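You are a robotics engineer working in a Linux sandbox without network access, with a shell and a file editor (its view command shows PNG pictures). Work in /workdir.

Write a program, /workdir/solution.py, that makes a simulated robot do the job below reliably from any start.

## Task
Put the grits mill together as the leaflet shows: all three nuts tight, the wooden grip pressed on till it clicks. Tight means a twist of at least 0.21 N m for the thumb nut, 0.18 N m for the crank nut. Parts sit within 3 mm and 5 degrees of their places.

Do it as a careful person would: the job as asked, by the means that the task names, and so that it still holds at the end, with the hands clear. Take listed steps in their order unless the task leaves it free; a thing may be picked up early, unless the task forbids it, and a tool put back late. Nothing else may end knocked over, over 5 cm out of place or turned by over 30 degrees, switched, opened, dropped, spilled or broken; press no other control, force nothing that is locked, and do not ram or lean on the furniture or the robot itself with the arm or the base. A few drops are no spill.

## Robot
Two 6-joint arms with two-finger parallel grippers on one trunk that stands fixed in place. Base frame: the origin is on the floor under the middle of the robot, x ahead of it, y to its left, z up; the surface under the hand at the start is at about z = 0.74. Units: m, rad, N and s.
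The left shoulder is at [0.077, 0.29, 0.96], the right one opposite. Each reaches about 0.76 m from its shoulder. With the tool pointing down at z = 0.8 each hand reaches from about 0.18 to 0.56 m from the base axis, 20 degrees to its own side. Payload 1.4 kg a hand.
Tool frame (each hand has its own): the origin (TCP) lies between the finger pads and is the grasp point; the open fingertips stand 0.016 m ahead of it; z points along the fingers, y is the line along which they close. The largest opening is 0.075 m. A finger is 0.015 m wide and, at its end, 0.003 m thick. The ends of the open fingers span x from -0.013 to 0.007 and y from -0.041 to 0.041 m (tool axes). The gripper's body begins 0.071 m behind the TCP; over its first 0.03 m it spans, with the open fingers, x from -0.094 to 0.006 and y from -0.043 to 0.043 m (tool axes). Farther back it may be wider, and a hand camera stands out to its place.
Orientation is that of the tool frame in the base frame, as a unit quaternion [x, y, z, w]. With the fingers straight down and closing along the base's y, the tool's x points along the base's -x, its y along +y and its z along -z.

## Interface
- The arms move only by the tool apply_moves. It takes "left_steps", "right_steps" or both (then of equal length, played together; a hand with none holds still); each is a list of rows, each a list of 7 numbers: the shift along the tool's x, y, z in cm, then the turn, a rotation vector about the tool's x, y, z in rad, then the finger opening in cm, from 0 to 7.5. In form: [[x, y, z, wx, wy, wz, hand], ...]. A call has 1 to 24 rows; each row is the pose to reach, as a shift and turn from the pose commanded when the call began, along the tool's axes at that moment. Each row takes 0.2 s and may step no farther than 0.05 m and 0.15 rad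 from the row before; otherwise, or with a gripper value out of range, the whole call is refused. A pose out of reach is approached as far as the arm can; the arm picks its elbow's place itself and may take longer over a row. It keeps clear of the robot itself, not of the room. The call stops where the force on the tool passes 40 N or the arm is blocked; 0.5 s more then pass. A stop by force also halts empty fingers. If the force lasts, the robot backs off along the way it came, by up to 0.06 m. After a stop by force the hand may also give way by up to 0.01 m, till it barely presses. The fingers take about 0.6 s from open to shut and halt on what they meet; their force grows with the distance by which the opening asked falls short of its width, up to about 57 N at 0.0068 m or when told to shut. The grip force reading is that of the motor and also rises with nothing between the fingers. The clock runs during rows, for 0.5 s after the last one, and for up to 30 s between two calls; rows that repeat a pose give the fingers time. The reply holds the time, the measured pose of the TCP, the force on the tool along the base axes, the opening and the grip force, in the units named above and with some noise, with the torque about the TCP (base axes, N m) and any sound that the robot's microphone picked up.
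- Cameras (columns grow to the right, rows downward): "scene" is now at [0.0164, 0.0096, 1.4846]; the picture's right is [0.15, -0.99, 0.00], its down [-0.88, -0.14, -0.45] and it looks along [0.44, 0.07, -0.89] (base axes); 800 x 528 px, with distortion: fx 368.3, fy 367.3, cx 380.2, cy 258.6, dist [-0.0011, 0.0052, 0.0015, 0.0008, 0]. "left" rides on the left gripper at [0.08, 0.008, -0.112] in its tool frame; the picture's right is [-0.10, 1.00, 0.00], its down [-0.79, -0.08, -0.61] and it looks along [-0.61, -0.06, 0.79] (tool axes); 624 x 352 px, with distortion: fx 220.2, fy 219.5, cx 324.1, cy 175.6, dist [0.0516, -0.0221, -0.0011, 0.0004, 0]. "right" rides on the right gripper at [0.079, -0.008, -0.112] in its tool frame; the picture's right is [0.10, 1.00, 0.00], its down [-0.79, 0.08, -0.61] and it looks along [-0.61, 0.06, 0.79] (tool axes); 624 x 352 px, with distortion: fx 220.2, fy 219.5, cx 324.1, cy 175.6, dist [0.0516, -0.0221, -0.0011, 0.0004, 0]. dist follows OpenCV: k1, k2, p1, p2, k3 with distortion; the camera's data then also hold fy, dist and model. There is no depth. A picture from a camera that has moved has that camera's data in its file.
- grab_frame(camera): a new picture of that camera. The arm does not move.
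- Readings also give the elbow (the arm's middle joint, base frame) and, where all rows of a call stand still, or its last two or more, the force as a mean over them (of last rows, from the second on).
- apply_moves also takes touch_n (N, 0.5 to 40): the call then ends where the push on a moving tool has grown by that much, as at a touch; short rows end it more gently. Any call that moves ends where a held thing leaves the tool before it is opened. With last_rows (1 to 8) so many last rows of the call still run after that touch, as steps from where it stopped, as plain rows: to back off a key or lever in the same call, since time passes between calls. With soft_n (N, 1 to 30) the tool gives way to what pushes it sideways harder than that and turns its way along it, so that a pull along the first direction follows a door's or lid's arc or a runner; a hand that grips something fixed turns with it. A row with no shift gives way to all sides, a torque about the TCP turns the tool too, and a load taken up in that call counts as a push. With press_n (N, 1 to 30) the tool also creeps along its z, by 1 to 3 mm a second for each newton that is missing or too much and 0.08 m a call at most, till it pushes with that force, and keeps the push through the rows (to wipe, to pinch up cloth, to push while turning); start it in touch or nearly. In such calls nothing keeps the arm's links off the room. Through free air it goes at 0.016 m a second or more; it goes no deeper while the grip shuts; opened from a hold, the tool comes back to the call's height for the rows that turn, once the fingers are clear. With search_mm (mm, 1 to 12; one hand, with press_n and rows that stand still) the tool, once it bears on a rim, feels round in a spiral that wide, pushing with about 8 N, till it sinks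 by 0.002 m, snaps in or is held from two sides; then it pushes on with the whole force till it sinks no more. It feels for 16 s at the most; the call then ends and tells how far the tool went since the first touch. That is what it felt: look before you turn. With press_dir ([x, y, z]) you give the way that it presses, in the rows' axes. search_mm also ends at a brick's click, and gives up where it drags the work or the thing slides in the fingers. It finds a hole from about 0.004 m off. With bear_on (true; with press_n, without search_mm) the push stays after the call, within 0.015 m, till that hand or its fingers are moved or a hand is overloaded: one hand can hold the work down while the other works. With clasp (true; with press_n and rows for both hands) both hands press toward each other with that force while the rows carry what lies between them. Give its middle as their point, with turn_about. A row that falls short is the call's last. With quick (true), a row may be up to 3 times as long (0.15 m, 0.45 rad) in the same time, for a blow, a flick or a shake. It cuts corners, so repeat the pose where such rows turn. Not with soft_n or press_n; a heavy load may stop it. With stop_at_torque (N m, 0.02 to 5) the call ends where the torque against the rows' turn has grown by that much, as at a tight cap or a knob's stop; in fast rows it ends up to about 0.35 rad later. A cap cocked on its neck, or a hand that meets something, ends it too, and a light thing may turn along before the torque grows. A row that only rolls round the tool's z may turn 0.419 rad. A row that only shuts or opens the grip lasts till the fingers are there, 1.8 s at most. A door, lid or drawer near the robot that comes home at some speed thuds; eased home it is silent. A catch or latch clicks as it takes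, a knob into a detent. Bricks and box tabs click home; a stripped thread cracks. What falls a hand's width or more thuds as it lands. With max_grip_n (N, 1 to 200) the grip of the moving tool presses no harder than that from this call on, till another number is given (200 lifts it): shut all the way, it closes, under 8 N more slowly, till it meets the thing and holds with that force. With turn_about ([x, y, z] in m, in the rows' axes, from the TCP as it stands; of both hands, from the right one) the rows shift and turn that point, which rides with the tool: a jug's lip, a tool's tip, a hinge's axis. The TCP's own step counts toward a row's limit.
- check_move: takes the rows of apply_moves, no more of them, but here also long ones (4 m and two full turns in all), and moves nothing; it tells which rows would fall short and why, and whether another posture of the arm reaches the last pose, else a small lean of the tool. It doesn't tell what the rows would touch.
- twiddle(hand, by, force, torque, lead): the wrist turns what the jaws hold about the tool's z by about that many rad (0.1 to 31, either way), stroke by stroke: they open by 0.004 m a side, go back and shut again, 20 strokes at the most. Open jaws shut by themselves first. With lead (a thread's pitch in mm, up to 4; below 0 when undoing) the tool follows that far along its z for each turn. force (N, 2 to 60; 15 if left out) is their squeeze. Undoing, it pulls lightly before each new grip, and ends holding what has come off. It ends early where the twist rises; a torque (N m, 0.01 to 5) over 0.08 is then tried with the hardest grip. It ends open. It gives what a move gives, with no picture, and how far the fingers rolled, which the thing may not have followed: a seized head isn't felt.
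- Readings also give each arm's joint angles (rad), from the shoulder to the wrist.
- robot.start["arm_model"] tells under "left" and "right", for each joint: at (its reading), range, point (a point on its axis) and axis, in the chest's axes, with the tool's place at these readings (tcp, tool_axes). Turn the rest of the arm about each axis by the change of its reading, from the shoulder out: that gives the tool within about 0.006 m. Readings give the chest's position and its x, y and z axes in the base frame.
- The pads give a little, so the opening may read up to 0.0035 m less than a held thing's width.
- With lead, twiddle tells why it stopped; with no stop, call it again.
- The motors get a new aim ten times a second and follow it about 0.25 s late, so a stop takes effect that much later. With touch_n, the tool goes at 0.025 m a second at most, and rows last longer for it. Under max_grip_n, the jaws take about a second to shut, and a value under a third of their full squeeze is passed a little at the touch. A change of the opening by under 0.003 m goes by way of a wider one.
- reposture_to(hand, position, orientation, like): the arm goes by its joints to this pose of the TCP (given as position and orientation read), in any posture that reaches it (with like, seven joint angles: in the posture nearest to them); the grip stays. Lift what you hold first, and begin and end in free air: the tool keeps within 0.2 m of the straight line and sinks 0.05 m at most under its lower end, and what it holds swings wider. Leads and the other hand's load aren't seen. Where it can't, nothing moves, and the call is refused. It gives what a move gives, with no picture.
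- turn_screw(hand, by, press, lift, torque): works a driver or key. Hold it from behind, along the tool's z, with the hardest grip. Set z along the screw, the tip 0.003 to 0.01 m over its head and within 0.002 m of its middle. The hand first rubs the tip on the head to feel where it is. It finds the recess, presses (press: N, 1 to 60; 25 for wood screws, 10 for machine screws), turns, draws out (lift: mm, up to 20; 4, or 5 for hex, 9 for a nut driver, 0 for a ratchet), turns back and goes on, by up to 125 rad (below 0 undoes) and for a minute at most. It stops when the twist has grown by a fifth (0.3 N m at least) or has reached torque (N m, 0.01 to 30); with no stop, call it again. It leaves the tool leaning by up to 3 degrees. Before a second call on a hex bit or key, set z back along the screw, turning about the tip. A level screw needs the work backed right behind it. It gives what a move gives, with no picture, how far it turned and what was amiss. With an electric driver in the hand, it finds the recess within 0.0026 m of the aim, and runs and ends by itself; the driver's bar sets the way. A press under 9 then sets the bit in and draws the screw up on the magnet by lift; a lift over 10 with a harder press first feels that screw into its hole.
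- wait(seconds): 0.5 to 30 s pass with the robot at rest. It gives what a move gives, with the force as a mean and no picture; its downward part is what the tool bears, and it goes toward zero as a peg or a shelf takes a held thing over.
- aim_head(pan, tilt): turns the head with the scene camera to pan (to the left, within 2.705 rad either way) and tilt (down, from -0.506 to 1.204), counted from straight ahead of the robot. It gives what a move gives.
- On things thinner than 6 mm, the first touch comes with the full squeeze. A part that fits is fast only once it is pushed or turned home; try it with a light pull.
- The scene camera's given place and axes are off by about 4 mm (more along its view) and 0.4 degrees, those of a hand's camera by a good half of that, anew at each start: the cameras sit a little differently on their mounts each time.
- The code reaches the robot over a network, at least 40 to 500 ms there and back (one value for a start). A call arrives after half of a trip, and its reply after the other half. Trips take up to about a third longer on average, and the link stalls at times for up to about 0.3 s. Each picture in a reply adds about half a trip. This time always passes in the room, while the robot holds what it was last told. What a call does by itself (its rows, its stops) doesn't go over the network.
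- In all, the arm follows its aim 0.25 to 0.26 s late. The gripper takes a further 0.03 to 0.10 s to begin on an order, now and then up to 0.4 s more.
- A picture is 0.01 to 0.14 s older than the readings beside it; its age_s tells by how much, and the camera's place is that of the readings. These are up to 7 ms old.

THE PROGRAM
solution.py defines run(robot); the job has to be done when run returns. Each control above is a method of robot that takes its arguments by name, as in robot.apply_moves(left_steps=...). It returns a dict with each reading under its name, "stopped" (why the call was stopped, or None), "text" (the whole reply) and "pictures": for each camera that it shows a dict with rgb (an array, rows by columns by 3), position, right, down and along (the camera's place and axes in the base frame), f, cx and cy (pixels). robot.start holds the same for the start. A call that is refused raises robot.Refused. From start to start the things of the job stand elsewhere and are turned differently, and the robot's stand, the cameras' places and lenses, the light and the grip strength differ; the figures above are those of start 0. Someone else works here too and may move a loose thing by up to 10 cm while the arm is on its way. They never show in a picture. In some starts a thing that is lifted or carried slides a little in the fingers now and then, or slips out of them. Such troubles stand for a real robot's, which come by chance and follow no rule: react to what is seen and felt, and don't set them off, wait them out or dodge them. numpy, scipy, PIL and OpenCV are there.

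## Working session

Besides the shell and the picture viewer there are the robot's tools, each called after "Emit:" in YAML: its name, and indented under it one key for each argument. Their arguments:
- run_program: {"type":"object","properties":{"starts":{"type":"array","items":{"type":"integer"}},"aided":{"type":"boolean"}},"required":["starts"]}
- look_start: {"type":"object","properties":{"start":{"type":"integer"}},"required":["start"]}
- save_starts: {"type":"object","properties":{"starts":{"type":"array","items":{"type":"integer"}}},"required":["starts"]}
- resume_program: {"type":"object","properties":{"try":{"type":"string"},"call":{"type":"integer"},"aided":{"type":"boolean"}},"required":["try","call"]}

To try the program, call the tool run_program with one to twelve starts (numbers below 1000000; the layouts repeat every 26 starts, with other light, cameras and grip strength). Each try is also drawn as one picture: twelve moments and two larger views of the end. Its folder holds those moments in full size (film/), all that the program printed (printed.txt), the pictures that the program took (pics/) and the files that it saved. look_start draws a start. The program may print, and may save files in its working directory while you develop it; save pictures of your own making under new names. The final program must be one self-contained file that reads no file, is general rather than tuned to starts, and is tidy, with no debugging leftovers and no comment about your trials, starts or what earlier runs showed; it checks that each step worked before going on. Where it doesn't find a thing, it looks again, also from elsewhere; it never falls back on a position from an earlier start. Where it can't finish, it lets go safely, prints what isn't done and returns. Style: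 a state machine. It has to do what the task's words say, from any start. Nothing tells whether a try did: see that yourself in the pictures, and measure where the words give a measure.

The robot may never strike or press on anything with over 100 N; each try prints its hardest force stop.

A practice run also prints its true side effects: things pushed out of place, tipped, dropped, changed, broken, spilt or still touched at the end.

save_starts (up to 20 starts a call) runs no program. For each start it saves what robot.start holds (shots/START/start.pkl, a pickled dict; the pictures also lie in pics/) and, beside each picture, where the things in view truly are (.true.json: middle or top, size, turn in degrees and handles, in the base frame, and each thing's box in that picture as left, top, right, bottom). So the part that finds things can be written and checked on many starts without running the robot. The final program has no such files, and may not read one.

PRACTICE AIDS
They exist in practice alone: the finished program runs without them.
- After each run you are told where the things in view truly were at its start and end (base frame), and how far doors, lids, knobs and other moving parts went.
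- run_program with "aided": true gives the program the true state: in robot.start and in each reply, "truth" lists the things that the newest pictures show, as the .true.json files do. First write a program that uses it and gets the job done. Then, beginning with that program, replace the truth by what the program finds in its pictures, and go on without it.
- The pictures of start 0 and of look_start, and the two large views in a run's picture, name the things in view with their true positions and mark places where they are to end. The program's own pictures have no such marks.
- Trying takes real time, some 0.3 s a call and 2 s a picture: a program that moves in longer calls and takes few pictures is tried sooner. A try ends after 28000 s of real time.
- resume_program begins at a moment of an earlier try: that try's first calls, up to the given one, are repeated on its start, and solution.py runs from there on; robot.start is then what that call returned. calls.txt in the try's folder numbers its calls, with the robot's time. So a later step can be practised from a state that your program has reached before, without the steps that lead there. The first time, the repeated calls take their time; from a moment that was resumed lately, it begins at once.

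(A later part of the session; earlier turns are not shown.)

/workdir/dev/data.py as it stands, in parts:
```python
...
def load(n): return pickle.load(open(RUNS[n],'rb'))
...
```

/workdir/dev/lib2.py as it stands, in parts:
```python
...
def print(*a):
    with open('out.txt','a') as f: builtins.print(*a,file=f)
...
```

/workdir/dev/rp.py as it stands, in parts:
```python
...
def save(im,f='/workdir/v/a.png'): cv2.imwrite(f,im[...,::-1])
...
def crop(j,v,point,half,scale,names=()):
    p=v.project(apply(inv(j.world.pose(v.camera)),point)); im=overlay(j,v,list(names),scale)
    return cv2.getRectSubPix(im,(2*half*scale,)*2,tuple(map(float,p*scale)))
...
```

Emit:
run_program:
  starts: [1041,1043,1045,1047,1049,1051,1053,1055,1057,1059,1061,1063]

```text
start 1041: the program ran to its end; ended at 2589 s after 1376 calls; force stops 0; side effects: none; picture: runs/028_start1041/film.png
truly, at the start (base frame, m): grits mill base middle [0.472, -0.068, 0.789], turned 162.0 degrees; meal pan middle [0.48, 0.333, 0.761], turned -118.0 degrees; bed stone middle [0.428, 0.117, 0.757], turned 15.0 degrees; mill spindle middle [0.431, 0.211, 0.821], turned -95.0 degrees; runner stone middle [0.243, 0.192, 0.769], turned 171.0 degrees; stone case middle [0.509, -0.35, 0.779], turned 0.0 degrees; hopper middle [0.343, -0.391, 0.777], turned 34.0 degrees; mill crank middle [0.262, -0.095, 0.754], turned -20.0 degrees; thumb nut middle [0.354, -0.292, 0.757], turned -33.0 degrees; thumb nut middle [0.228, -0.368, 0.747], turned 150.0 degrees; crank nut middle [0.341, -0.485, 0.748], turned -23.0 degrees; crank grip middle [0.325, -0.162, 0.76], turned -176.0 degrees; white board middle [0.395, -0.305, 0.745], turned -90.0 degrees; white board middle [0.369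, 0.298, 0.76], turned -95.0 degrees
truly, at the end (base frame, m): grits mill base middle [0.386, -0.066, 0.789], turned 160.0 degrees; meal pan middle [0.386, -0.066, 0.765], turned -165.0 degrees; bed stone middle [0.386, -0.066, 0.791], turned -21.0 degrees; mill spindle middle [0.386, -0.067, 0.831], turned -133.0 degrees; runner stone middle [0.385, -0.067, 0.813], turned 107.0 degrees; stone case middle [0.386, -0.066, 0.809], turned -20.0 degrees; hopper middle [0.343, -0.391, 0.777], turned 34.0 degrees; mill crank middle [0.348, 0.267, 0.764], turned 45.0 degrees; thumb nut middle [0.354, -0.292, 0.757], turned -33.0 degrees; thumb nut middle [0.442, -0.282, 0.757], turned 8.0 degrees; crank nut middle [0.341, -0.485, 0.748], turned -23.0 degrees; crank grip middle [0.325, -0.162, 0.76], turned -176.0 degrees; white board middle [0.369, 0.298, 0.76], turned -95.0 degrees; white board middle [0.395, -0.305, 0.745], turned -90.0 degrees
thumb nut 1: the fingers do not have it
thumb nut 1: it does not go on
thumb nut 1: it does not go on
thumb nut 1: it does not go on
thumb nut 1: it does not go on
thumb nut 1: it does not go on
thumb nut 1: it does not go on
thumb nut 1: it does not go on
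thumb nut 1: it does not go on
Not done: thumb nut 1, thumb nut 2, hopper, crank, crank nut, grip

start 1043: the program ran to its end; ended at 1687 s after 815 calls; force stops 0; side effects: none; picture: runs/028_start1043/film.png
truly, at the start (base frame, m): grits mill base middle [0.527, 0.118, 0.789], turned 75.0 degrees; meal pan middle [0.52, 0.533, 0.761], turned -117.0 degrees; bed stone middle [0.272, 0.533, 0.765], turned 64.0 degrees; mill spindle middle [0.482, 0.335, 0.821], turned -96.0 degrees; runner stone middle [0.306, 0.321, 0.769], turned -60.0 degrees; stone case middle [0.591, -0.211, 0.779], turned -11.0 degrees; hopper middle [0.283, 0.056, 0.767], turned 22.0 degrees; mill crank middle [0.391, -0.251, 0.764], turned 98.0 degrees; thumb nut middle [0.266, -0.315, 0.747], turned 84.0 degrees; thumb nut middle [0.441, -0.063, 0.747], turned -11.0 degrees; crank nut middle [0.532, -0.082, 0.758], turned 175.0 degrees; crank grip middle [0.381, -0.348, 0.76], turned -117.0 degrees; white board middle [0.445, -0.205, 0.745], turned -90.0 degrees; white board middle [0.421, 0.422, 0.76], turned -96.0 degrees
truly, at the end (base frame, m): grits mill base middle [0.388, 0.071, 0.789], turned 78.0 degrees; meal pan middle [0.388, 0.071, 0.765], turned 138.0 degrees; bed stone middle [0.388, 0.071, 0.791], turned -43.0 degrees; mill spindle middle [0.388, 0.071, 0.832], turned 81.0 degrees; runner stone middle [0.388, 0.072, 0.813], turned 81.0 degrees; stone case middle [0.388, 0.071, 0.809], turned 78.0 degrees; hopper middle [0.387, 0.071, 0.853], turned 53.0 degrees; mill crank middle [0.382, 0.03, 0.899], turned -97.0 degrees; thumb nut middle [0.404, 0.148, 0.835], turned -156.0 degrees; thumb nut middle [0.372, -0.005, 0.835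], turned -21.0 degrees; crank nut middle [0.387, 0.071, 0.904], turned 42.0 degrees; crank grip middle [0.377, -0.013, 0.915], turned -79.0 degrees; white board middle [0.421, 0.422, 0.76], turned -96.0 degrees
base: the left arm stopped: stopped in row 5 (left hand): the held thing left the tool; the commanded pose is now the measured one
case: the right arm stopped: stopped in row 7 (right hand): the held thing left the tool; the commanded pose is now the measured one
hopper: the left arm stopped: stopped in row 8 (left hand): the held thing left the tool; the commanded pose is now the measured one
crank: the crank is not where it was
The mill is together.

start 1045: the program ran to its end; ended at 1901 s after 789 calls; force stops 0; side effects: none; picture: runs/028_start1045/film.png
truly, at the start (base frame, m): grits mill base middle [0.492, -0.003, 0.789], turned 180.0 degrees; meal pan middle [0.547, 0.444, 0.761], turned 161.0 degrees; bed stone middle [0.295, 0.37, 0.767], turned -125.0 degrees; mill spindle middle [0.54, 0.282, 0.821], turned -71.0 degrees; runner stone middle [0.41, 0.23, 0.769], turned 162.0 degrees; stone case middle [0.568, -0.297, 0.779], turned 96.0 degrees; hopper middle [0.315, -0.076, 0.767], turned 137.0 degrees; mill crank middle [0.494, -0.122, 0.762], turned 16.0 degrees; thumb nut middle [0.258, -0.248, 0.747], turned 4.0 degrees; thumb nut middle [0.319, -0.19, 0.757], turned 14.0 degrees; crank nut middle [0.321, -0.434, 0.748], turned 114.0 degrees; crank grip middle [0.303, -0.28, 0.77], turned 159.0 degrees; white board middle [0.445, -0.255, 0.745], turned -90.0 degrees; white board middle [0.448, 0.335, 0.76], turned -71.0 degrees
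truly, at the end (base frame, m): grits mill base middle [0.382, 0.071, 0.789], turned 179.0 degrees; meal pan middle [0.382, 0.071, 0.765], turned 117.0 degrees; mill spindle middle [0.382, 0.071, 0.832], turned 121.0 degrees; runner stone middle [0.382, 0.071, 0.813], turned 1.0 degrees; stone case middle [0.383, 0.071, 0.809], turned 179.0 degrees; hopper middle [0.383, 0.071, 0.853], turned 143.0 degrees; mill crank middle [0.364, 0.033, 0.899], turned -116.0 degrees; thumb nut middle [0.304, 0.072, 0.835], turned -17.0 degrees; thumb nut middle [0.46, 0.07, 0.835], turned 17.0 degrees; crank nut middle [0.382, 0.07, 0.904], turned 64.0 degrees; crank grip middle [0.345, -0.006, 0.914], turned 164.0 degrees; white board middle [0.448, 0.335, 0.76], turned -71.0 degrees; white board middle [0.445, -0.255, 0.745], turned -90.0 degrees
The mill is together.

start 1047: the program ran to its end; ended at 1496 s after 742 calls; force stops 0; side effects: none; picture: runs/028_start1047/film.png
truly, at the start (base frame, m): grits mill base middle [0.537, 0.069, 0.789], turned -29.0 degrees; meal pan middle [0.612, 0.434, 0.761], turned 23.0 degrees; bed stone middle [0.334, 0.483, 0.765], turned -115.0 degrees; mill spindle middle [0.544, 0.301, 0.821], turned -97.0 degrees; runner stone middle [0.321, 0.318, 0.769], turned -123.0 degrees; stone case middle [0.612, -0.256, 0.777], turned -17.0 degrees; hopper middle [0.317, -0.233, 0.777], turned 72.0 degrees; mill crank middle [0.38, -0.381, 0.754], turned 70.0 degrees; thumb nut middle [0.359, -0.137, 0.757], turned 16.0 degrees; thumb nut middle [0.263, -0.075, 0.747], turned -34.0 degrees; crank nut middle [0.384, 0.049, 0.748], turned 4.0 degrees; crank grip middle [0.296, -0.379, 0.76], turned -62.0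 degrees; white board middle [0.445, -0.205, 0.745], turned -90.0 degrees; white board middle [0.484, 0.389, 0.76], turned -97.0 degrees
truly, at the end (base frame, m): grits mill base middle [0.381, 0.066, 0.789], turned -27.0 degrees; meal pan middle [0.381, 0.066, 0.765], turned -47.0 degrees; mill spindle middle [0.38, 0.066, 0.832], turned -156.0 degrees; runner stone middle [0.38, 0.066, 0.813], turned 144.0 degrees; stone case middle [0.381, 0.066, 0.809], turned -27.0 degrees; hopper middle [0.381, 0.066, 0.853], turned 74.0 degrees; mill crank middle [0.342, 0.048, 0.899], turned -154.0 degrees; thumb nut middle [0.311, 0.102, 0.835], turned 22.0 degrees; thumb nut middle [0.45, 0.03, 0.835], turned -76.0 degrees; crank nut middle [0.379, 0.066, 0.904], turned -25.0 degrees; crank grip middle [0.302, 0.03, 0.914], turned 39.0 degrees; white board middle [0.484, 0.389, 0.76], turned -97.0 degrees
The mill is together.

start 1049: the program ran to its end; ended at 2135 s after 905 calls; force stops 0; side effects: none; picture: runs/028_start1049/film.png
truly, at the start (base frame, m): grits mill base middle [0.574, 0.024, 0.789], turned -117.0 degrees; meal pan middle [0.561, 0.426, 0.761], turned -82.0 degrees; bed stone middle [0.383, 0.403, 0.767], turned -173.0 degrees; mill spindle middle [0.571, 0.263, 0.821], turned -86.0 degrees; runner stone middle [0.466, 0.24, 0.769], turned -145.0 degrees; stone case middle [0.62, -0.239, 0.779], turned -115.0 degrees; hopper middle [0.369, 0.081, 0.767], turned -164.0 degrees; mill crank middle [0.494, -0.41, 0.76], turned 138.0 degrees; thumb nut middle [0.464, -0.269, 0.757], turned 24.0 degrees; thumb nut middle [0.403, -0.274, 0.757], turned -95.0 degrees; crank nut middle [0.404, -0.068, 0.748],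 turned -7.0 degrees; crank grip middle [0.413, -0.397, 0.76], turned -128.0 degrees; white board middle [0.496, 0.339, 0.76], turned -86.0 degrees; white board middle [0.495, -0.255, 0.745], turned -90.0 degrees
truly, at the end (base frame, m): grits mill base middle [0.395, 0.072, 0.789], turned -119.0 degrees; meal pan middle [0.395, 0.073, 0.765], turned -158.0 degrees; mill spindle middle [0.394, 0.072, 0.832], turned -117.0 degrees; runner stone middle [0.395, 0.072, 0.813], turned -177.0 degrees; stone case middle [0.395, 0.073, 0.809], turned -119.0 degrees; hopper middle [0.394, 0.073, 0.853], turned -160.0 degrees; mill crank middle [0.377, 0.035, 0.899], turned -115.0 degrees; thumb nut middle [0.357, 0.004, 0.835], turned 78.0 degrees; thumb nut middle [0.432, 0.14, 0.835], turned -58.0 degrees; crank nut middle [0.394, 0.072, 0.904], turned -65.0 degrees; crank grip middle [0.359, -0.005, 0.915], turned -78.0 degrees
The mill is together.

start 1051: the program ran to its end; ended at 1863 s after 772 calls; force stops 0; side effects: none; picture: runs/028_start1051/film.png
truly, at the start (base frame, m): grits mill base middle [0.399, 0.052, 0.789], turned -85.0 degrees; meal pan middle [0.507, 0.36, 0.761], turned -68.0 degrees; bed stone middle [0.359, 0.47, 0.765], turned -9.0 degrees; mill spindle middle [0.449, 0.249, 0.821], turned -92.0 degrees; runner stone middle [0.224, 0.245, 0.769], turned -41.0 degrees; stone case middle [0.442, -0.305, 0.779], turned -85.0 degrees; hopper middle [0.23, -0.001, 0.767], turned 117.0 degrees; mill crank middle [0.374, -0.123, 0.763], turned -60.0 degrees; thumb nut middle [0.203, 0.131, 0.747], turned 108.0 degrees; thumb nut middle [0.521, -0.112, 0.747], turned 160.0 degrees; crank grip middle [0.228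, -0.287, 0.77], turned -113.0 degrees; white board middle [0.345, -0.255, 0.745], turned -90.0 degrees; white board middle [0.381, 0.331, 0.76], turned -92.0 degrees; leaflet middle [0.684, 0.037, 0.873], turned -97.0 degrees
truly, at the end (base frame, m): grits mill base middle [0.38, 0.065, 0.789], turned -85.0 degrees; meal pan middle [0.381, 0.064, 0.765], turned -138.0 degrees; bed stone middle [0.381, 0.065, 0.791], turned -85.0 degrees; mill spindle middle [0.38, 0.064, 0.832], turned 150.0 degrees; runner stone middle [0.38, 0.064, 0.813], turned -91.0 degrees; stone case middle [0.381, 0.065, 0.809], turned -85.0 degrees; hopper middle [0.381, 0.066, 0.853], turned 162.0 degrees; mill crank middle [0.382, 0.022, 0.899], turned -88.0 degrees; thumb nut middle [0.387, -0.013, 0.835], turned 92.0 degrees; thumb nut middle [0.374, 0.142, 0.835], turned 160.0 degrees; crank nut middle [0.38, 0.063, 0.904], turned -39.0 degrees; crank grip middle [0.384, -0.022, 0.914], turned -35.0 degrees; white board middle [0.382, 0.331, 0.76], turned -92.0 degrees; white board middle [0.345, -0.255, 0.745], turned -90.0 degrees
The mill is together.

start 1053: the program ran to its end; ended at 1901 s after 852 calls; force stops 0; side effects: none; picture: runs/028_start1053/film.png
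truly, at the start (base frame, m): grits mill base middle [0.445, 0.14, 0.789], turned 2.0 degrees; meal pan middle [0.603, 0.597, 0.761], turned 43.0 degrees; bed stone middle [0.352, 0.439, 0.764], turned -76.0 degrees; runner stone middle [0.508, 0.337, 0.767], turned 9.0 degrees; stone case middle [0.589, -0.085, 0.779], turned 82.0 degrees; hopper middle [0.393, -0.03, 0.777], turned 61.0 degrees; mill crank middle [0.369, -0.26, 0.764], turned 110.0 degrees; thumb nut middle [0.327, 0.272, 0.747], turned -11.0 degrees; thumb nut middle [0.606, -0.217, 0.757], turned 111.0 degrees; crank nut middle [0.524, -0.234, 0.758], turned -8.0 degrees; crank grip middle [0.357, -0.172, 0.77], turned 12.0 degrees; white board middle [0.516, 0.477, 0.76], turned -82.0 degrees; white board middle [0.494, -0.15, 0.745], turned -91.0 degrees
truly, at the end (base frame, m): grits mill base middle [0.395, 0.071, 0.789], turned 3.0 degrees; meal pan middle [0.396, 0.071, 0.765], turned 61.0 degrees; mill spindle middle [0.395, 0.071, 0.832], turned 180.0 degrees; runner stone middle [0.395, 0.072, 0.813], turned 0.0 degrees; stone case middle [0.395, 0.072, 0.809], turned -177.0 degrees; hopper middle [0.395, 0.072, 0.853], turned 74.0 degrees; mill crank middle [0.375, 0.035, 0.899], turned -118.0 degrees; thumb nut middle [0.473, 0.075, 0.835], turned -56.0 degrees; thumb nut middle [0.317, 0.067, 0.835], turned 139.0 degrees; crank nut middle [0.394, 0.071, 0.904], turned 39.0 degrees; crank grip middle [0.355, -0.004, 0.914], turned 47.0 degrees
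pan: the left arm stopped: stopped in row 8 (left hand): the held thing left the tool; the commanded pose is now the measured one
The mill is together.

start 1055: the program ran to its end; ended at 1559 s after 761 calls; force stops 0; side effects: none; picture: runs/028_start1055/film.png
truly, at the start (base frame, m): grits mill base middle [0.399, 0.16, 0.789], turned 172.0 degrees; meal pan middle [0.588, 0.474, 0.761], turned -76.0 degrees; bed stone middle [0.386, 0.521, 0.767], turned -164.0 degrees; mill spindle middle [0.563, 0.372, 0.821], turned -79.0 degrees; runner stone middle [0.629, 0.296, 0.764], turned 63.0 degrees; stone case middle [0.586, -0.147, 0.779], turned 105.0 degrees; hopper middle [0.427, -0.316, 0.767], turned 4.0 degrees; mill crank middle [0.632, 0.124, 0.754], turned 33.0 degrees; thumb nut middle [0.434, -0.011, 0.749], turned -73.0 degrees; thumb nut middle [0.306, -0.18, 0.751], turned -124.0 degrees; crank nut middle [0.573, 0.051, 0.748], turned -156.0 degrees; crank grip middle [0.375, -0.138, 0.77], turned -175.0 degrees; white board middle [0.479, 0.437, 0.76], turned -79.0 degrees; white board middle [0.464, -0.146, 0.745], turned -85.0 degrees
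truly, at the end (base frame, m): grits mill base middle [0.399, 0.103, 0.789], turned 172.0 degrees; meal pan middle [0.399, 0.103, 0.765], turned -155.0 degrees; bed stone middle [0.399, 0.104, 0.791], turned 172.0 degrees; mill spindle middle [0.399, 0.103, 0.832], turned 141.0 degrees; runner stone middle [0.399, 0.104, 0.813], turned -39.0 degrees; stone case middle [0.399, 0.104, 0.809], turned 172.0 degrees; hopper middle [0.398, 0.104, 0.853], turned 74.0 degrees; mill crank middle [0.394, 0.062, 0.899], turned -97.0 degrees; thumb nut middle [0.477, 0.092, 0.835], turned -174.0 degrees; thumb nut middle [0.322, 0.115, 0.835], turned -35.0 degrees; crank nut middle [0.399, 0.103, 0.904], turned 153.0 degrees; crank grip middle [0.389, 0.019, 0.914], turned -165.0 degrees; white board middle [0.479, 0.437, 0.76], turned -79.0 degrees
The mill is together.

start 1057: the program ran to its end; ended at 1470 s after 722 calls; force stops 0; side effects: none; picture: runs/028_start1057/film.png
truly, at the start (base frame, m): grits mill base middle [0.372, 0.159, 0.789], turned -29.0 degrees; meal pan middle [0.484, 0.505, 0.761], turned 106.0 degrees; bed stone middle [0.324, 0.571, 0.763], turned 90.0 degrees; mill spindle middle [0.49, 0.342, 0.821], turned -89.0 degrees; runner stone middle [0.3, 0.374, 0.769], turned 12.0 degrees; stone case middle [0.565, -0.179, 0.779], turned 88.0 degrees; hopper middle [0.573, 0.028, 0.767], turned 57.0 degrees; mill crank middle [0.261, -0.297, 0.754], turned -111.0 degrees; thumb nut middle [0.418, -0.098, 0.757], turned -12.0 degrees; thumb nut middle [0.466, -0.297, 0.747], turned -124.0 degrees; crank nut middle [0.337, -0.278, 0.758], turned -75.0 degrees; crank grip middle [0.413, -0.262, 0.77], turned -153.0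 degrees; white board middle [0.418, 0.421, 0.76], turned -89.0 degrees; white board middle [0.445, -0.155, 0.745], turned -90.0 degrees
truly, at the end (base frame, m): grits mill base middle [0.352, 0.101, 0.789], turned -29.0 degrees; meal pan middle [0.353, 0.101, 0.765], turned 51.0 degrees; mill spindle middle [0.351, 0.101, 0.832], turned -142.0 degrees; runner stone middle [0.352, 0.101, 0.813], turned -82.0 degrees; stone case middle [0.352, 0.101, 0.809], turned 151.0 degrees; hopper middle [0.352, 0.101, 0.853], turned 75.0 degrees; mill crank middle [0.319, 0.075, 0.899], turned -140.0 degrees; thumb nut middle [0.421, 0.063, 0.835], turned -40.0 degrees; thumb nut middle [0.284, 0.138, 0.835], turned -3.0 degrees; crank nut middle [0.35, 0.101, 0.904], turned -34.0 degrees; crank grip middle [0.285, 0.047, 0.914], turned -97.0 degrees; white board middle [0.419, 0.421, 0.76], turned -89.0 degrees
crank: it sits oddly in the fingers
crank: it sits oddly in the fingers
The mill is together.

start 1059: the program ran to its end; ended at 1744 s after 786 calls; force stops 0; side effects: none; picture: runs/028_start1059/film.png
truly, at the start (base frame, m): grits mill base middle [0.536, 0.018, 0.789], turned -17.0 degrees; meal pan middle [0.491, 0.412, 0.761], turned -72.0 degrees; bed stone middle [0.296, 0.454, 0.764], turned -86.0 degrees; mill spindle middle [0.503, 0.239, 0.821], turned -86.0 degrees; runner stone middle [0.385, 0.234, 0.769], turned 145.0 degrees; stone case middle [0.574, -0.338, 0.779], turned 78.0 degrees; hopper middle [0.413, -0.207, 0.777], turned -2.0 degrees; mill crank middle [0.454, -0.467, 0.76], turned 65.0 degrees; thumb nut middle [0.547, -0.153, 0.747], turned 80.0 degrees; thumb nut middle [0.316, -0.117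, 0.747], turned 7.0 degrees; crank nut middle [0.257, -0.391, 0.748], turned 175.0 degrees; crank grip middle [0.267, -0.175, 0.76], turned -149.0 degrees; white board middle [0.428, 0.315, 0.76], turned -86.0 degrees; white board middle [0.457, -0.315, 0.745], turned -88.0 degrees
truly, at the end (base frame, m): grits mill base middle [0.396, 0.066, 0.789], turned -16.0 degrees; meal pan middle [0.396, 0.066, 0.765], turned -131.0 degrees; mill spindle middle [0.395, 0.067, 0.832], turned -143.0 degrees; runner stone middle [0.396, 0.067, 0.813], turned 97.0 degrees; stone case middle [0.396, 0.067, 0.809], turned 164.0 degrees; hopper middle [0.396, 0.066, 0.853], turned 22.0 degrees; mill crank middle [0.363, 0.041, 0.899], turned -141.0 degrees; thumb nut middle [0.321, 0.088, 0.835], turned 74.0 degrees; thumb nut middle [0.47, 0.044, 0.835], turned -7.0 degrees; crank nut middle [0.394, 0.067, 0.904], turned -65.0 degrees; crank grip middle [0.329, 0.013, 0.915], turned -173.0 degrees; white board middle [0.428, 0.315, 0.76], turned -86.0 degrees; white board middle [0.457, -0.315, 0.745], turned -88.0 degrees
The mill is together.

start 1061: the program ran to its end; ended at 1865 s after 807 calls; force stops 0; side effects: none; picture: runs/028_start1061/film.png
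truly, at the start (base frame, m): grits mill base middle [0.385, 0.001, 0.789], turned -180.0 degrees; meal pan middle [0.513, 0.375, 0.761], turned -27.0 degrees; bed stone middle [0.233, 0.377, 0.767], turned -43.0 degrees; mill spindle middle [0.459, 0.22, 0.821], turned -86.0 degrees; runner stone middle [0.229, 0.232, 0.768], turned -59.0 degrees; stone case middle [0.376, -0.232, 0.779], turned -8.0 degrees; hopper middle [0.552, -0.025, 0.767], turned -170.0 degrees; mill crank middle [0.388, -0.454, 0.757], turned -7.0 degrees; thumb nut middle [0.223, -0.319, 0.747], turned -4.0 degrees; thumb nut middle [0.573, -0.116, 0.747], turned 130.0 degrees; crank nut middle [0.229, -0.117, 0.748], turned 82.0 degrees; crank grip middle [0.554, -0.174, 0.76], turned 149.0 degrees; white board middle [0.383, 0.295, 0.76], turned -86.0 degrees; white board middle [0.411, -0.309, 0.745], turned -92.0 degrees
truly, at the end (base frame, m): grits mill base middle [0.358, 0.026, 0.789], turned 180.0 degrees; meal pan middle [0.358, 0.026, 0.765], turned -71.0 degrees; bed stone middle [0.358, 0.026, 0.791], turned -1.0 degrees; mill spindle middle [0.357, 0.025, 0.832], turned 85.0 degrees; runner stone middle [0.357, 0.026, 0.813], turned 85.0 degrees; stone case middle [0.357, 0.027, 0.809], turned 0.0 degrees; hopper middle [0.357, 0.026, 0.853], turned -145.0 degrees; mill crank middle [0.353, -0.016, 0.899], turned -94.0 degrees; thumb nut middle [0.28, 0.027, 0.835], turned 72.0 degrees; thumb nut middle [0.436, 0.026, 0.835], turned 175.0 degrees; crank nut middle [0.356, 0.025, 0.904], turned -97.0 degrees; crank grip middle [0.349, -0.06, 0.914], turned 175.0 degrees; white board middle [0.383, 0.295, 0.76], turned -86.0 degrees; white board middle [0.411, -0.309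, 0.745], turned -92.0 degrees
crank nut: the crank nut is not where it was
The mill is together.

start 1063: the program ran to its end; ended at 1797 s after 810 calls; force stops 0; side effects: none; picture: runs/028_start1063/film.png
truly, at the start (base frame, m): grits mill base middle [0.448, 0.137, 0.789], turned -155.0 degrees; meal pan middle [0.482, 0.555, 0.761], turned 74.0 degrees; bed stone middle [0.309, 0.545, 0.765], turned 81.0 degrees; mill spindle middle [0.508, 0.357, 0.821], turned -81.0 degrees; runner stone middle [0.342, 0.387, 0.769], turned 70.0 degrees; stone case middle [0.583, -0.278, 0.779], turned -67.0 degrees; hopper middle [0.448, -0.092, 0.777], turned 152.0 degrees; mill crank middle [0.341, -0.356, 0.754], turned -172.0 degrees; thumb nut middle [0.271, -0.265, 0.747], turned 17.0 degrees; thumb nut middle [0.629, -0.143, 0.747], turned 114.0 degrees; crank nut middle [0.555, -0.063, 0.748], turned 114.0 degrees; crank grip middle [0.354, -0.256, 0.77], turned 13.0 degrees; white board middle [0.426, 0.425, 0.76], turned -81.0 degrees; white board middle [0.445, -0.205, 0.745], turned -90.0 degrees
truly, at the end (base frame, m): grits mill base middle [0.382, 0.08, 0.789], turned -153.0 degrees; meal pan middle [0.382, 0.081, 0.765], turned 43.0 degrees; mill spindle middle [0.381, 0.08, 0.832], turned -158.0 degrees; runner stone middle [0.381, 0.08, 0.813], turned 22.0 degrees; stone case middle [0.382, 0.081, 0.809], turned 27.0 degrees; hopper middle [0.382, 0.081, 0.853], turned -163.0 degrees; mill crank middle [0.342, 0.065, 0.899], turned -157.0 degrees; thumb nut middle [0.451, 0.115, 0.835], turned 121.0 degrees; thumb nut middle [0.312, 0.045, 0.835], turned 138.0 degrees; crank nut middle [0.379, 0.081, 0.904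], turned 78.0 degrees; crank grip middle [0.301, 0.047, 0.914], turned 51.0 degrees; white board middle [0.426, 0.425, 0.76], turned -81.0 degrees
The mill is together.
```

```bash
cd /workdir/runs/028_start1041; ls; ls pics | wc -l; ls pics | sed -n '100,130p' | tr '\n' ' '; ls film; sed -n '330,336p' calls.txt | cut -c1-400; cd ../028_start1043; grep -c . calls.txt; grep -i "click\|snap" calls.txt | head -3 | cut -c1-300
```

```text
calls.txt
film
film.png
pics
printed.txt
solution.py
420
1201_right.png 1209_right.json 1209_right.png 1218_right.json 1218_right.png 121_left.json 121_left.png 1226_right.json 1226_right.png 1234_right.json 1234_right.png 1241_right.json 1241_right.png 1249_right.json 1249_right.png 124_scene.json 124_scene.png 1257_right.json 1257_right.png 1264_right.json 1264_right.png 1272_right.json 1272_right.png 1281_right.json 1281_right.png 128_left.json 128_left.png 1291_right.json 1291_right.png 1300_scene.json 1300_scene.png 00_0s.png
01_72s.png
02_164s.png
03_335s.png
04_558s.png
05_727s.png
06_1061s.png
07_1392s.png
08_1807s.png
09_2065s.png
10_2327s.png
11_2589s.png
330 668.4 s grab_frame
331 670.3 s apply_moves
332 672.1 s apply_moves
333 673.3 s apply_moves
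334 675.3 s apply_moves
335 681.5 s apply_moves
336 682.3 s apply_moves
814
```

View /workdir/runs/028_start1041/film.png

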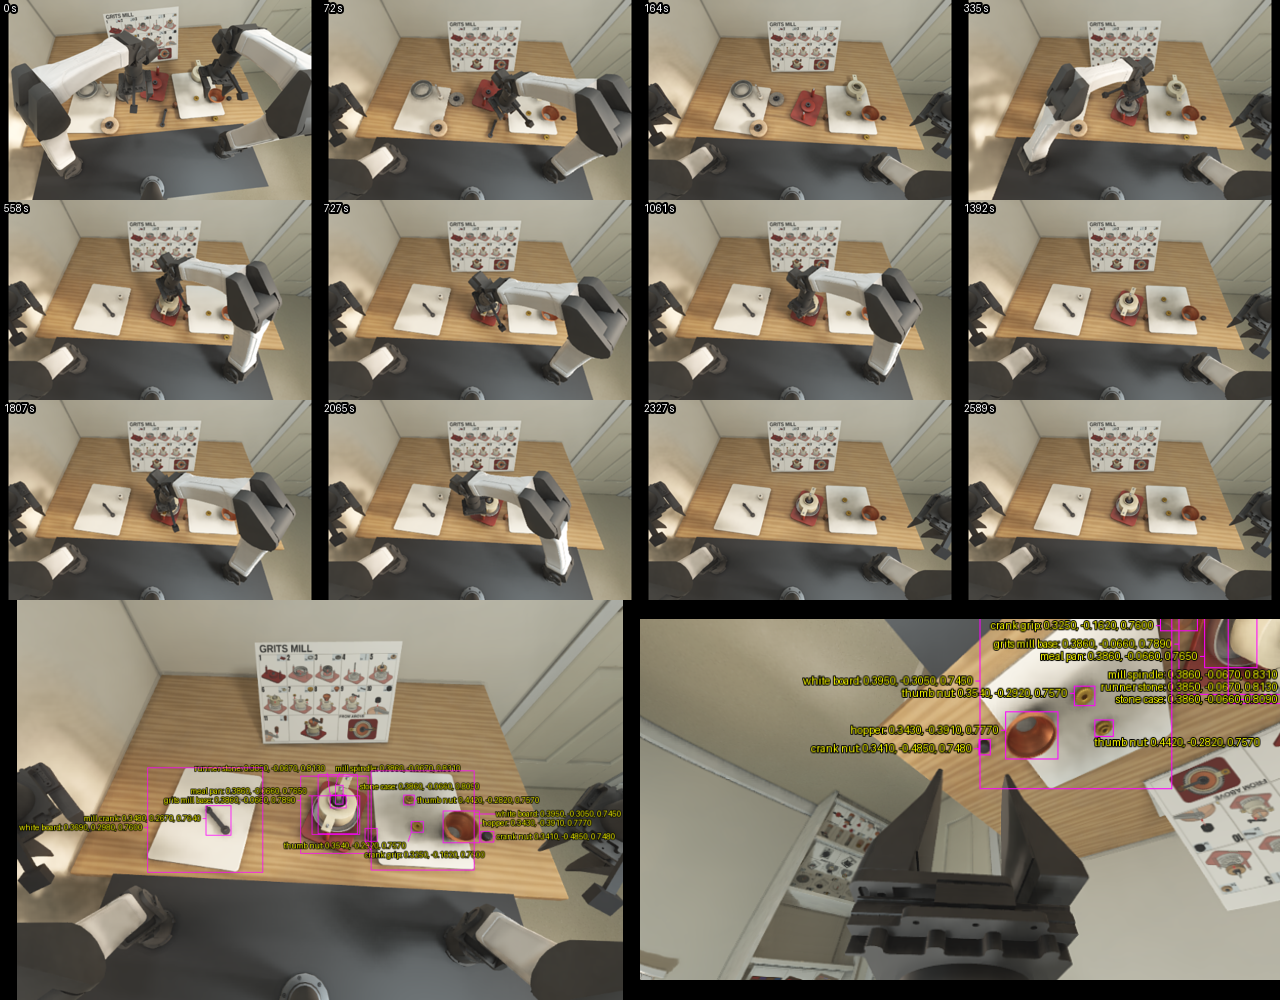

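```bash
cd /workdir && cmp solution.py dev/solution028.py && echo same && wc -l solution.py && python3 -m py_compile solution.py && echo compiles && grep -n -i -E "open\(|truth|imwrite|\.save|pickle|debug|TODO|trial|earlier run" solution.py | head -20; ls runs | grep 028; cat runs/028_start1041/printed.txt | tail -40
```

```text
same
2482 solution.py
compiles
940:Trial = namedtuple("Trial", "score estimate scores")
1041:        peaks &= self.is_open(name, spots, near)
1045:    def is_open(self, name, spots, near):
1086:        trial, shape = Estimate(), shape_of(name)
1087:        trial.put(view.camera, None, self.world.pose(view.camera), [0.001] * 3 + [0.004] * 3)
1088:        put_thing(trial, name, None, guess.pose, guess.spread)
1089:        size = shape.radius / norm((guess.pose - trial.pose(view.camera))[:3, 3]) * view.focal[0]
1090:        trial.fit(view, [name], [width for width in COARSE if width < max(size / 6, 2)] + [0.7])
1091:        pose = trial.pose(name)
1092:        seen = inv(trial.pose(view.camera)) @ pose
1093:        score = (1.3 * (self.scores(trial, view, [name])[name] or 0)
1157:            trial = world.estimate.fork()
1158:            trial.fit(view, names, widths)
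1159:            scores = self.scores(trial, view, names)
1163:                world.estimate = trial
1174:            trial = before.fork()
1175:            trial.frame[name] = trial.frame[name] @ turn_z(turn)
1176:            trial.loosen(name, spread, axes)
1177:            trial.shift_onto(view, name, 25)
1178:            trial.fit(view, [name], COARSE[2:])
028_start1041
028_start1043
028_start1045
028_start1047
028_start1049
028_start1051
028_start1053
028_start1055
028_start1057
028_start1059
028_start1061
028_start1063
thumb nut 1: the fingers do not have it
thumb nut 1: it does not go on
thumb nut 1: it does not go on
thumb nut 1: it does not go on
thumb nut 1: it does not go on
thumb nut 1: it does not go on
thumb nut 1: it does not go on
thumb nut 1: it does not go on
thumb nut 1: it does not go on
Not done: thumb nut 1, thumb nut 2, hopper, crank, crank nut, grip
```

View /workdir/runs/028_start1063/film.png

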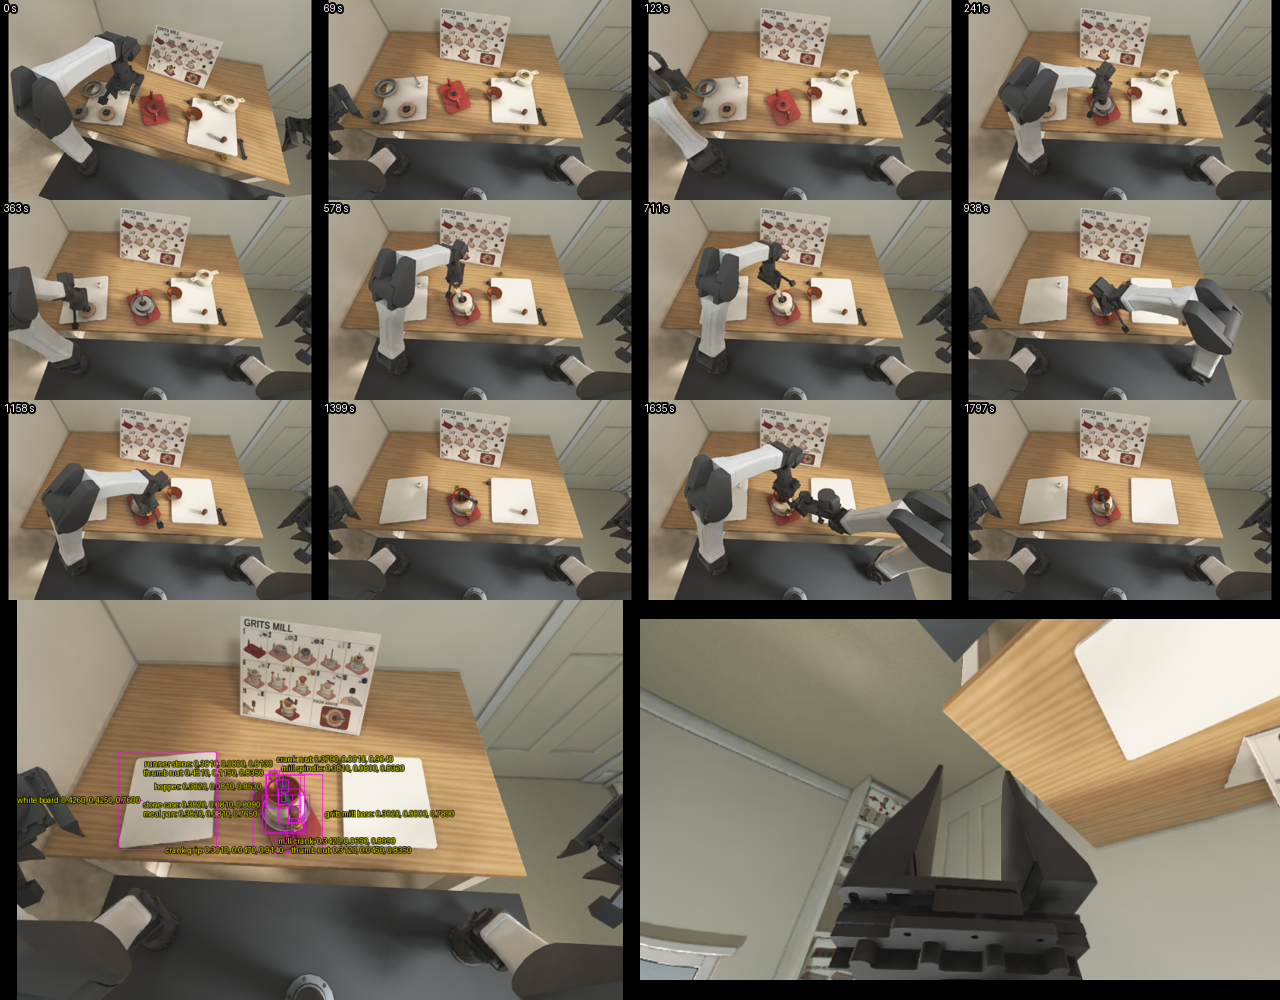

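```bash
cd /workdir && ls runs/028_start1063 runs/028_start1063/film; ls runs/028_start1041/pics | tail -60; grep -n -i -E "spare|spacer|washer|bush|sleeve|extra" solution.py | head -20; sed -n 1,40p solution.py
```

```text
runs/028_start1063:
calls.txt
film
film.png
pics
printed.txt
solution.py

runs/028_start1063/film:
00_0s.png
01_69s.png
02_123s.png
03_241s.png
04_363s.png
05_578s.png
06_711s.png
07_938s.png
08_1158s.png
09_1399s.png
10_1635s.png
11_1797s.png
787_right.json
787_right.png
794_right.json
794_right.png
797_right.json
797_right.png
805_right.json
805_right.png
813_right.json
813_right.png
820_right.json
820_right.png
829_right.json
829_right.png
836_right.json
836_right.png
843_right.json
843_right.png
851_right.json
851_right.png
857_right.json
857_right.png
865_right.json
865_right.png
873_right.json
873_right.png
881_right.json
881_right.png
887_right.json
887_right.png
895_right.json
895_right.png
903_right.json
903_right.png
914_right.json
914_right.png
917_right.json
917_right.png
924_right.json
924_right.png
931_right.json
931_right.png
939_right.json
939_right.png
946_right.json
946_right.png
954_right.json
954_right.png
963_right.json
963_right.png
970_right.json
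970_right.png
978_right.json
978_right.png
985_right.json
985_right.png
993_right.json
993_right.png
999_right.json
999_right.png
1467:        spare = slack(joints)
1468:        cost = (4 * np.maximum(0.4 - spare, 0) + 0.15 * np.abs(joints[..., 5])
1471:        return np.where(spare < 0.08, np.inf, cost + np.maximum(likeness, likeness ** 4))
1505:            spare = (gaps - np.minimum(np.minimum(*from_ends), 0.025)).min()
1506:            if spare > widest:
1507:                best, widest = corners, spare
1508:            if spare >= 0:
"""Put the grits mill together with two arms.

The cameras find every part by its colour and fit a model of its edges to the picture. One
filter holds the poses of the parts together with the errors of the arms and cameras. A planner
picks the hand and the grasp, and sets a part down in between where one grasp cannot do it.
The state machine at the end of the file works through the leaflet and checks each step.

Units are m, rad and N, except in the drawings of the parts, which are in mm.
"""
import copy
import enum
from collections import Counter, namedtuple
from contextlib import suppress
from dataclasses import dataclass
from functools import cache, cached_property, partial
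from itertools import compress, product

import cv2
import numpy as np
from numpy.linalg import inv, norm
from scipy.spatial import cKDTree
from scipy.spatial.transform import Rotation

PI = np.pi
TABLE = 0.74
STAND_FRONT, STAND_BOTTOM, STAND_TOP = 0.168, 0.79, 0.866       # the slab that bears the arms
SIDES = {"left": 1.0, "right": -1.0}


class Setback(Exception):
    """A step did not work out."""


# ---------------------------------------------------------------------------- rigid motions

def shift(x=0.0, y=0.0, z=0.0):
    return np.array([[1, 0, 0, x], [0, 1, 0, y], [0, 0, 1, z], [0, 0, 0, 1.0]])


def turn_about(axis, angle):
```

```bash
cd /workdir && ls shots | head -40; python3 - <<'E'
import json,glob
f=sorted(glob.glob('shots/*/pics/*scene*.true.json'))
import collections
for p in f[:30]:
    d=json.load(open(p))
    L=d if isinstance(d,list) else d.get('things',d)
    print(p,[ (x.get('name') if isinstance(x,dict) else x) for x in L])
E
```

```text
0
1
10
11
12
13
14
15
16
17
18
19
2
20
21
22
23
24
25
26
27
3
4
5
52
6
7
8
9
shots/0/pics/000_scene.true.json ['grits mill base', 'meal pan', 'bed stone', 'mill spindle', 'runner stone', 'stone case', 'hopper', 'mill crank', 'thumb nut', 'thumb nut', 'crank nut', 'crank grip', 'white board', 'white board', 'leaflet']
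shots/1/pics/000_scene.true.json ['grits mill base', 'meal pan', 'bed stone', 'mill spindle', 'runner stone', 'stone case', 'hopper', 'mill crank', 'thumb nut', 'thumb nut', 'crank nut', 'crank grip', 'white board', 'white board']
shots/10/pics/000_scene.true.json ['grits mill base', 'meal pan', 'bed stone', 'mill spindle', 'runner stone', 'stone case', 'hopper', 'mill crank', 'thumb nut', 'thumb nut', 'crank nut', 'crank grip', 'white board', 'white board']
shots/11/pics/000_scene.true.json ['grits mill base', 'meal pan', 'bed stone', 'mill spindle', 'runner stone', 'stone case', 'hopper', 'mill crank', 'thumb nut', 'thumb nut', 'crank grip', 'white board', 'white board', 'leaflet']
shots/12/pics/000_scene.true.json ['grits mill base', 'meal pan', 'bed stone', 'mill spindle', 'runner stone', 'stone case', 'hopper', 'mill crank', 'thumb nut', 'thumb nut', 'crank nut', 'crank grip', 'white board', 'white board']
shots/13/pics/000_scene.true.json ['grits mill base', 'meal pan', 'bed stone', 'mill spindle', 'runner stone', 'stone case', 'hopper', 'mill crank', 'thumb nut', 'thumb nut', 'crank nut', 'crank grip', 'white board', 'white board']
shots/14/pics/000_scene.true.json ['grits mill base', 'meal pan', 'bed stone', 'mill spindle', 'runner stone', 'stone case', 'hopper', 'mill crank', 'thumb nut', 'thumb nut', 'crank nut', 'crank grip', 'white board', 'white board']
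shots/15/pics/000_scene.true.json ['grits mill base', 'meal pan', 'bed stone', 'mill spindle', 'runner stone', 'stone case', 'hopper', 'mill crank', 'thumb nut', 'thumb nut', 'crank nut', 'crank grip', 'white board', 'white board']
shots/16/pics/000_scene.true.json ['grits mill base', 'meal pan', 'bed stone', 'mill spindle', 'runner stone', 'stone case', 'hopper', 'mill crank', 'thumb nut', 'thumb nut', 'crank nut', 'crank grip', 'white board', 'white board']
shots/17/pics/000_scene.true.json ['grits mill base', 'meal pan', 'bed stone', 'mill spindle', 'runner stone', 'stone case', 'hopper', 'mill crank', 'thumb nut', 'thumb nut', 'crank nut', 'crank grip', 'white board', 'white board']
shots/18/pics/000_scene.true.json ['grits mill base', 'meal pan', 'bed stone', 'mill spindle', 'runner stone', 'stone case', 'hopper', 'mill crank', 'thumb nut', 'thumb nut', 'crank nut', 'crank grip', 'white board', 'white board']
shots/19/pics/000_scene.true.json ['grits mill base', 'meal pan', 'bed stone', 'mill spindle', 'runner stone', 'stone case', 'hopper', 'mill crank', 'thumb nut', 'thumb nut', 'crank nut', 'crank grip', 'white board', 'white board']
shots/2/pics/000_scene.true.json ['grits mill base', 'meal pan', 'bed stone', 'mill spindle', 'runner stone', 'stone case', 'hopper', 'mill crank', 'thumb nut', 'thumb nut', 'crank nut', 'crank grip', 'white board', 'white board', 'leaflet']
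shots/20/pics/000_scene.true.json ['grits mill base', 'meal pan', 'bed stone', 'mill spindle', 'runner stone', 'stone case', 'hopper', 'mill crank', 'thumb nut', 'thumb nut', 'crank nut', 'crank grip', 'white board', 'white board']
shots/21/pics/000_scene.true.json ['grits mill base', 'meal pan', 'bed stone', 'mill spindle', 'runner stone', 'stone case', 'hopper', 'mill crank', 'thumb nut', 'thumb nut', 'crank nut', 'crank grip', 'white board', 'white board']
shots/22/pics/000_scene.true.json ['grits mill base', 'meal pan', 'bed stone', 'mill spindle', 'runner stone', 'stone case', 'hopper', 'mill crank', 'thumb nut', 'thumb nut', 'crank nut', 'crank grip', 'white board', 'white board']
shots/23/pics/000_scene.true.json ['grits mill base', 'meal pan', 'bed stone', 'mill spindle', 'runner stone', 'stone case', 'hopper', 'mill crank', 'thumb nut', 'thumb nut', 'crank nut', 'crank grip', 'white board', 'white board']
shots/24/pics/000_scene.true.json ['grits mill base', 'meal pan', 'bed stone', 'mill spindle', 'runner stone', 'stone case', 'hopper', 'mill crank', 'thumb nut', 'thumb nut', 'crank nut', 'crank grip', 'white board', 'white board']
shots/25/pics/000_scene.true.json ['grits mill base', 'meal pan', 'bed stone', 'mill spindle', 'runner stone', 'stone case', 'hopper', 'mill crank', 'thumb nut', 'thumb nut', 'crank nut', 'crank grip', 'white board', 'white board']
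shots/26/pics/000_scene.true.json ['grits mill base', 'meal pan', 'bed stone', 'mill spindle', 'runner stone', 'stone case', 'hopper', 'mill crank', 'thumb nut', 'thumb nut', 'crank nut', 'crank grip', 'white board', 'white board']
shots/27/pics/000_scene.true.json ['grits mill base', 'meal pan', 'bed stone', 'mill spindle', 'runner stone', 'stone case', 'hopper', 'mill crank', 'thumb nut', 'thumb nut', 'crank nut', 'crank grip', 'white board', 'white board']
shots/3/pics/000_scene.true.json ['grits mill base', 'meal pan', 'bed stone', 'mill spindle', 'runner stone', 'stone case', 'hopper', 'mill crank', 'thumb nut', 'thumb nut', 'crank nut', 'crank grip', 'white board', 'white board']
shots/4/pics/000_scene.true.json ['grits mill base', 'meal pan', 'bed stone', 'mill spindle', 'runner stone', 'stone case', 'hopper', 'mill crank', 'thumb nut', 'thumb nut', 'crank nut', 'crank grip', 'white board', 'white board']
shots/5/pics/000_scene.true.json ['grits mill base', 'meal pan', 'bed stone', 'mill spindle', 'runner stone', 'stone case', 'hopper', 'mill crank', 'thumb nut', 'thumb nut', 'crank nut', 'crank grip', 'white board', 'white board']
shots/52/pics/000_scene.true.json ['grits mill base', 'meal pan', 'bed stone', 'mill spindle', 'runner stone', 'stone case', 'hopper', 'mill crank', 'thumb nut', 'thumb nut', 'crank nut', 'crank grip', 'white board', 'white board', 'leaflet']
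shots/6/pics/000_scene.true.json ['grits mill base', 'meal pan', 'bed stone', 'mill spindle', 'runner stone', 'stone case', 'hopper', 'mill crank', 'thumb nut', 'thumb nut', 'crank nut', 'crank grip', 'white board', 'white board', 'leaflet']
shots/7/pics/000_scene.true.json ['grits mill base', 'meal pan', 'bed stone', 'mill spindle', 'runner stone', 'stone case', 'hopper', 'mill crank', 'thumb nut', 'thumb nut', 'crank nut', 'crank grip', 'white board', 'white board']
shots/8/pics/000_scene.true.json ['grits mill base', 'meal pan', 'bed stone', 'mill spindle', 'runner stone', 'stone case', 'hopper', 'mill crank', 'thumb nut', 'thumb nut', 'crank nut', 'crank grip', 'white board', 'white board']
shots/9/pics/000_scene.true.json ['grits mill base', 'meal pan', 'bed stone', 'mill spindle', 'runner stone', 'stone case', 'hopper', 'mill crank', 'thumb nut', 'thumb nut', 'crank nut', 'crank grip', 'white board', 'white board']
```

```bash
cd /workdir && python3 - <<'E'
from PIL import Image
import glob
fs=['01_69s','07_938s','09_1399s','11_1797s']
ims=[Image.open(f'runs/028_start1063/film/{f}.png') for f in fs]
print(ims[0].size)
W,H=ims[0].size
out=Image.new('RGB',(1400,900))
for i,im in enumerate(ims):
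    c=im.crop((int(W*.15),int(H*.33),int(W*.55),int(H*.68))).resize((700,450),Image.LANCZOS)
    out.paste(c,((i%2)*700,(i//2)*450))
out.save('dev/chk1063.png')
E
grep -n -E "^(STEPS|PARTS|ORDER|LEAFLET)|\"washer\"|\"ring\"|\"collar\"" solution.py | head; sed -n '/^class Step/,$p' solution.py | head -60; ls dev | head -80
```

```text
(640, 400)
362:PARTS = {
398:LEAFLET = ["pan", "bed stone", "spindle", "runner stone", "case", "thumb nut 1", "thumb nut 2",
ba.py
bm.py
build.sh
c1.py
c2.py
cfg.py
chk1063.png
ck.py
cmds.py
core.py
data.py
dbg.sh
debug.py
dims.json
dump.py
e1.py
e2.py
e3.py
e4.py
ed.py
fake.py
fake2.py
fr.py
fr2.py
geo.py
ims.py
j4.py
key.py
kin.py
lay.py
lg.py
lib0.py
lib1.py
lib2.py
mont.py
nutlog.py
o.sh
patch1.txt
patch2.txt
plot.py
pr1.py
pr2.py
pr3.py
pr4.py
pr5.py
pr6.py
pr7.py
rp.py
show.py
solution028.py
src
src020
src024
src025
src027
src028
src_v1
stat.py
t1.py
t10.py
t11.py
t12.py
t13.py
t14.py
t15.py
t16.py
t2.py
t3.py
t4.py
t5.py
t6.py
t7.py
t8.py
t9.py
t_b.py
t_c.py
t_d.py
t_f1.py
t_f2.py
t_g.py
```

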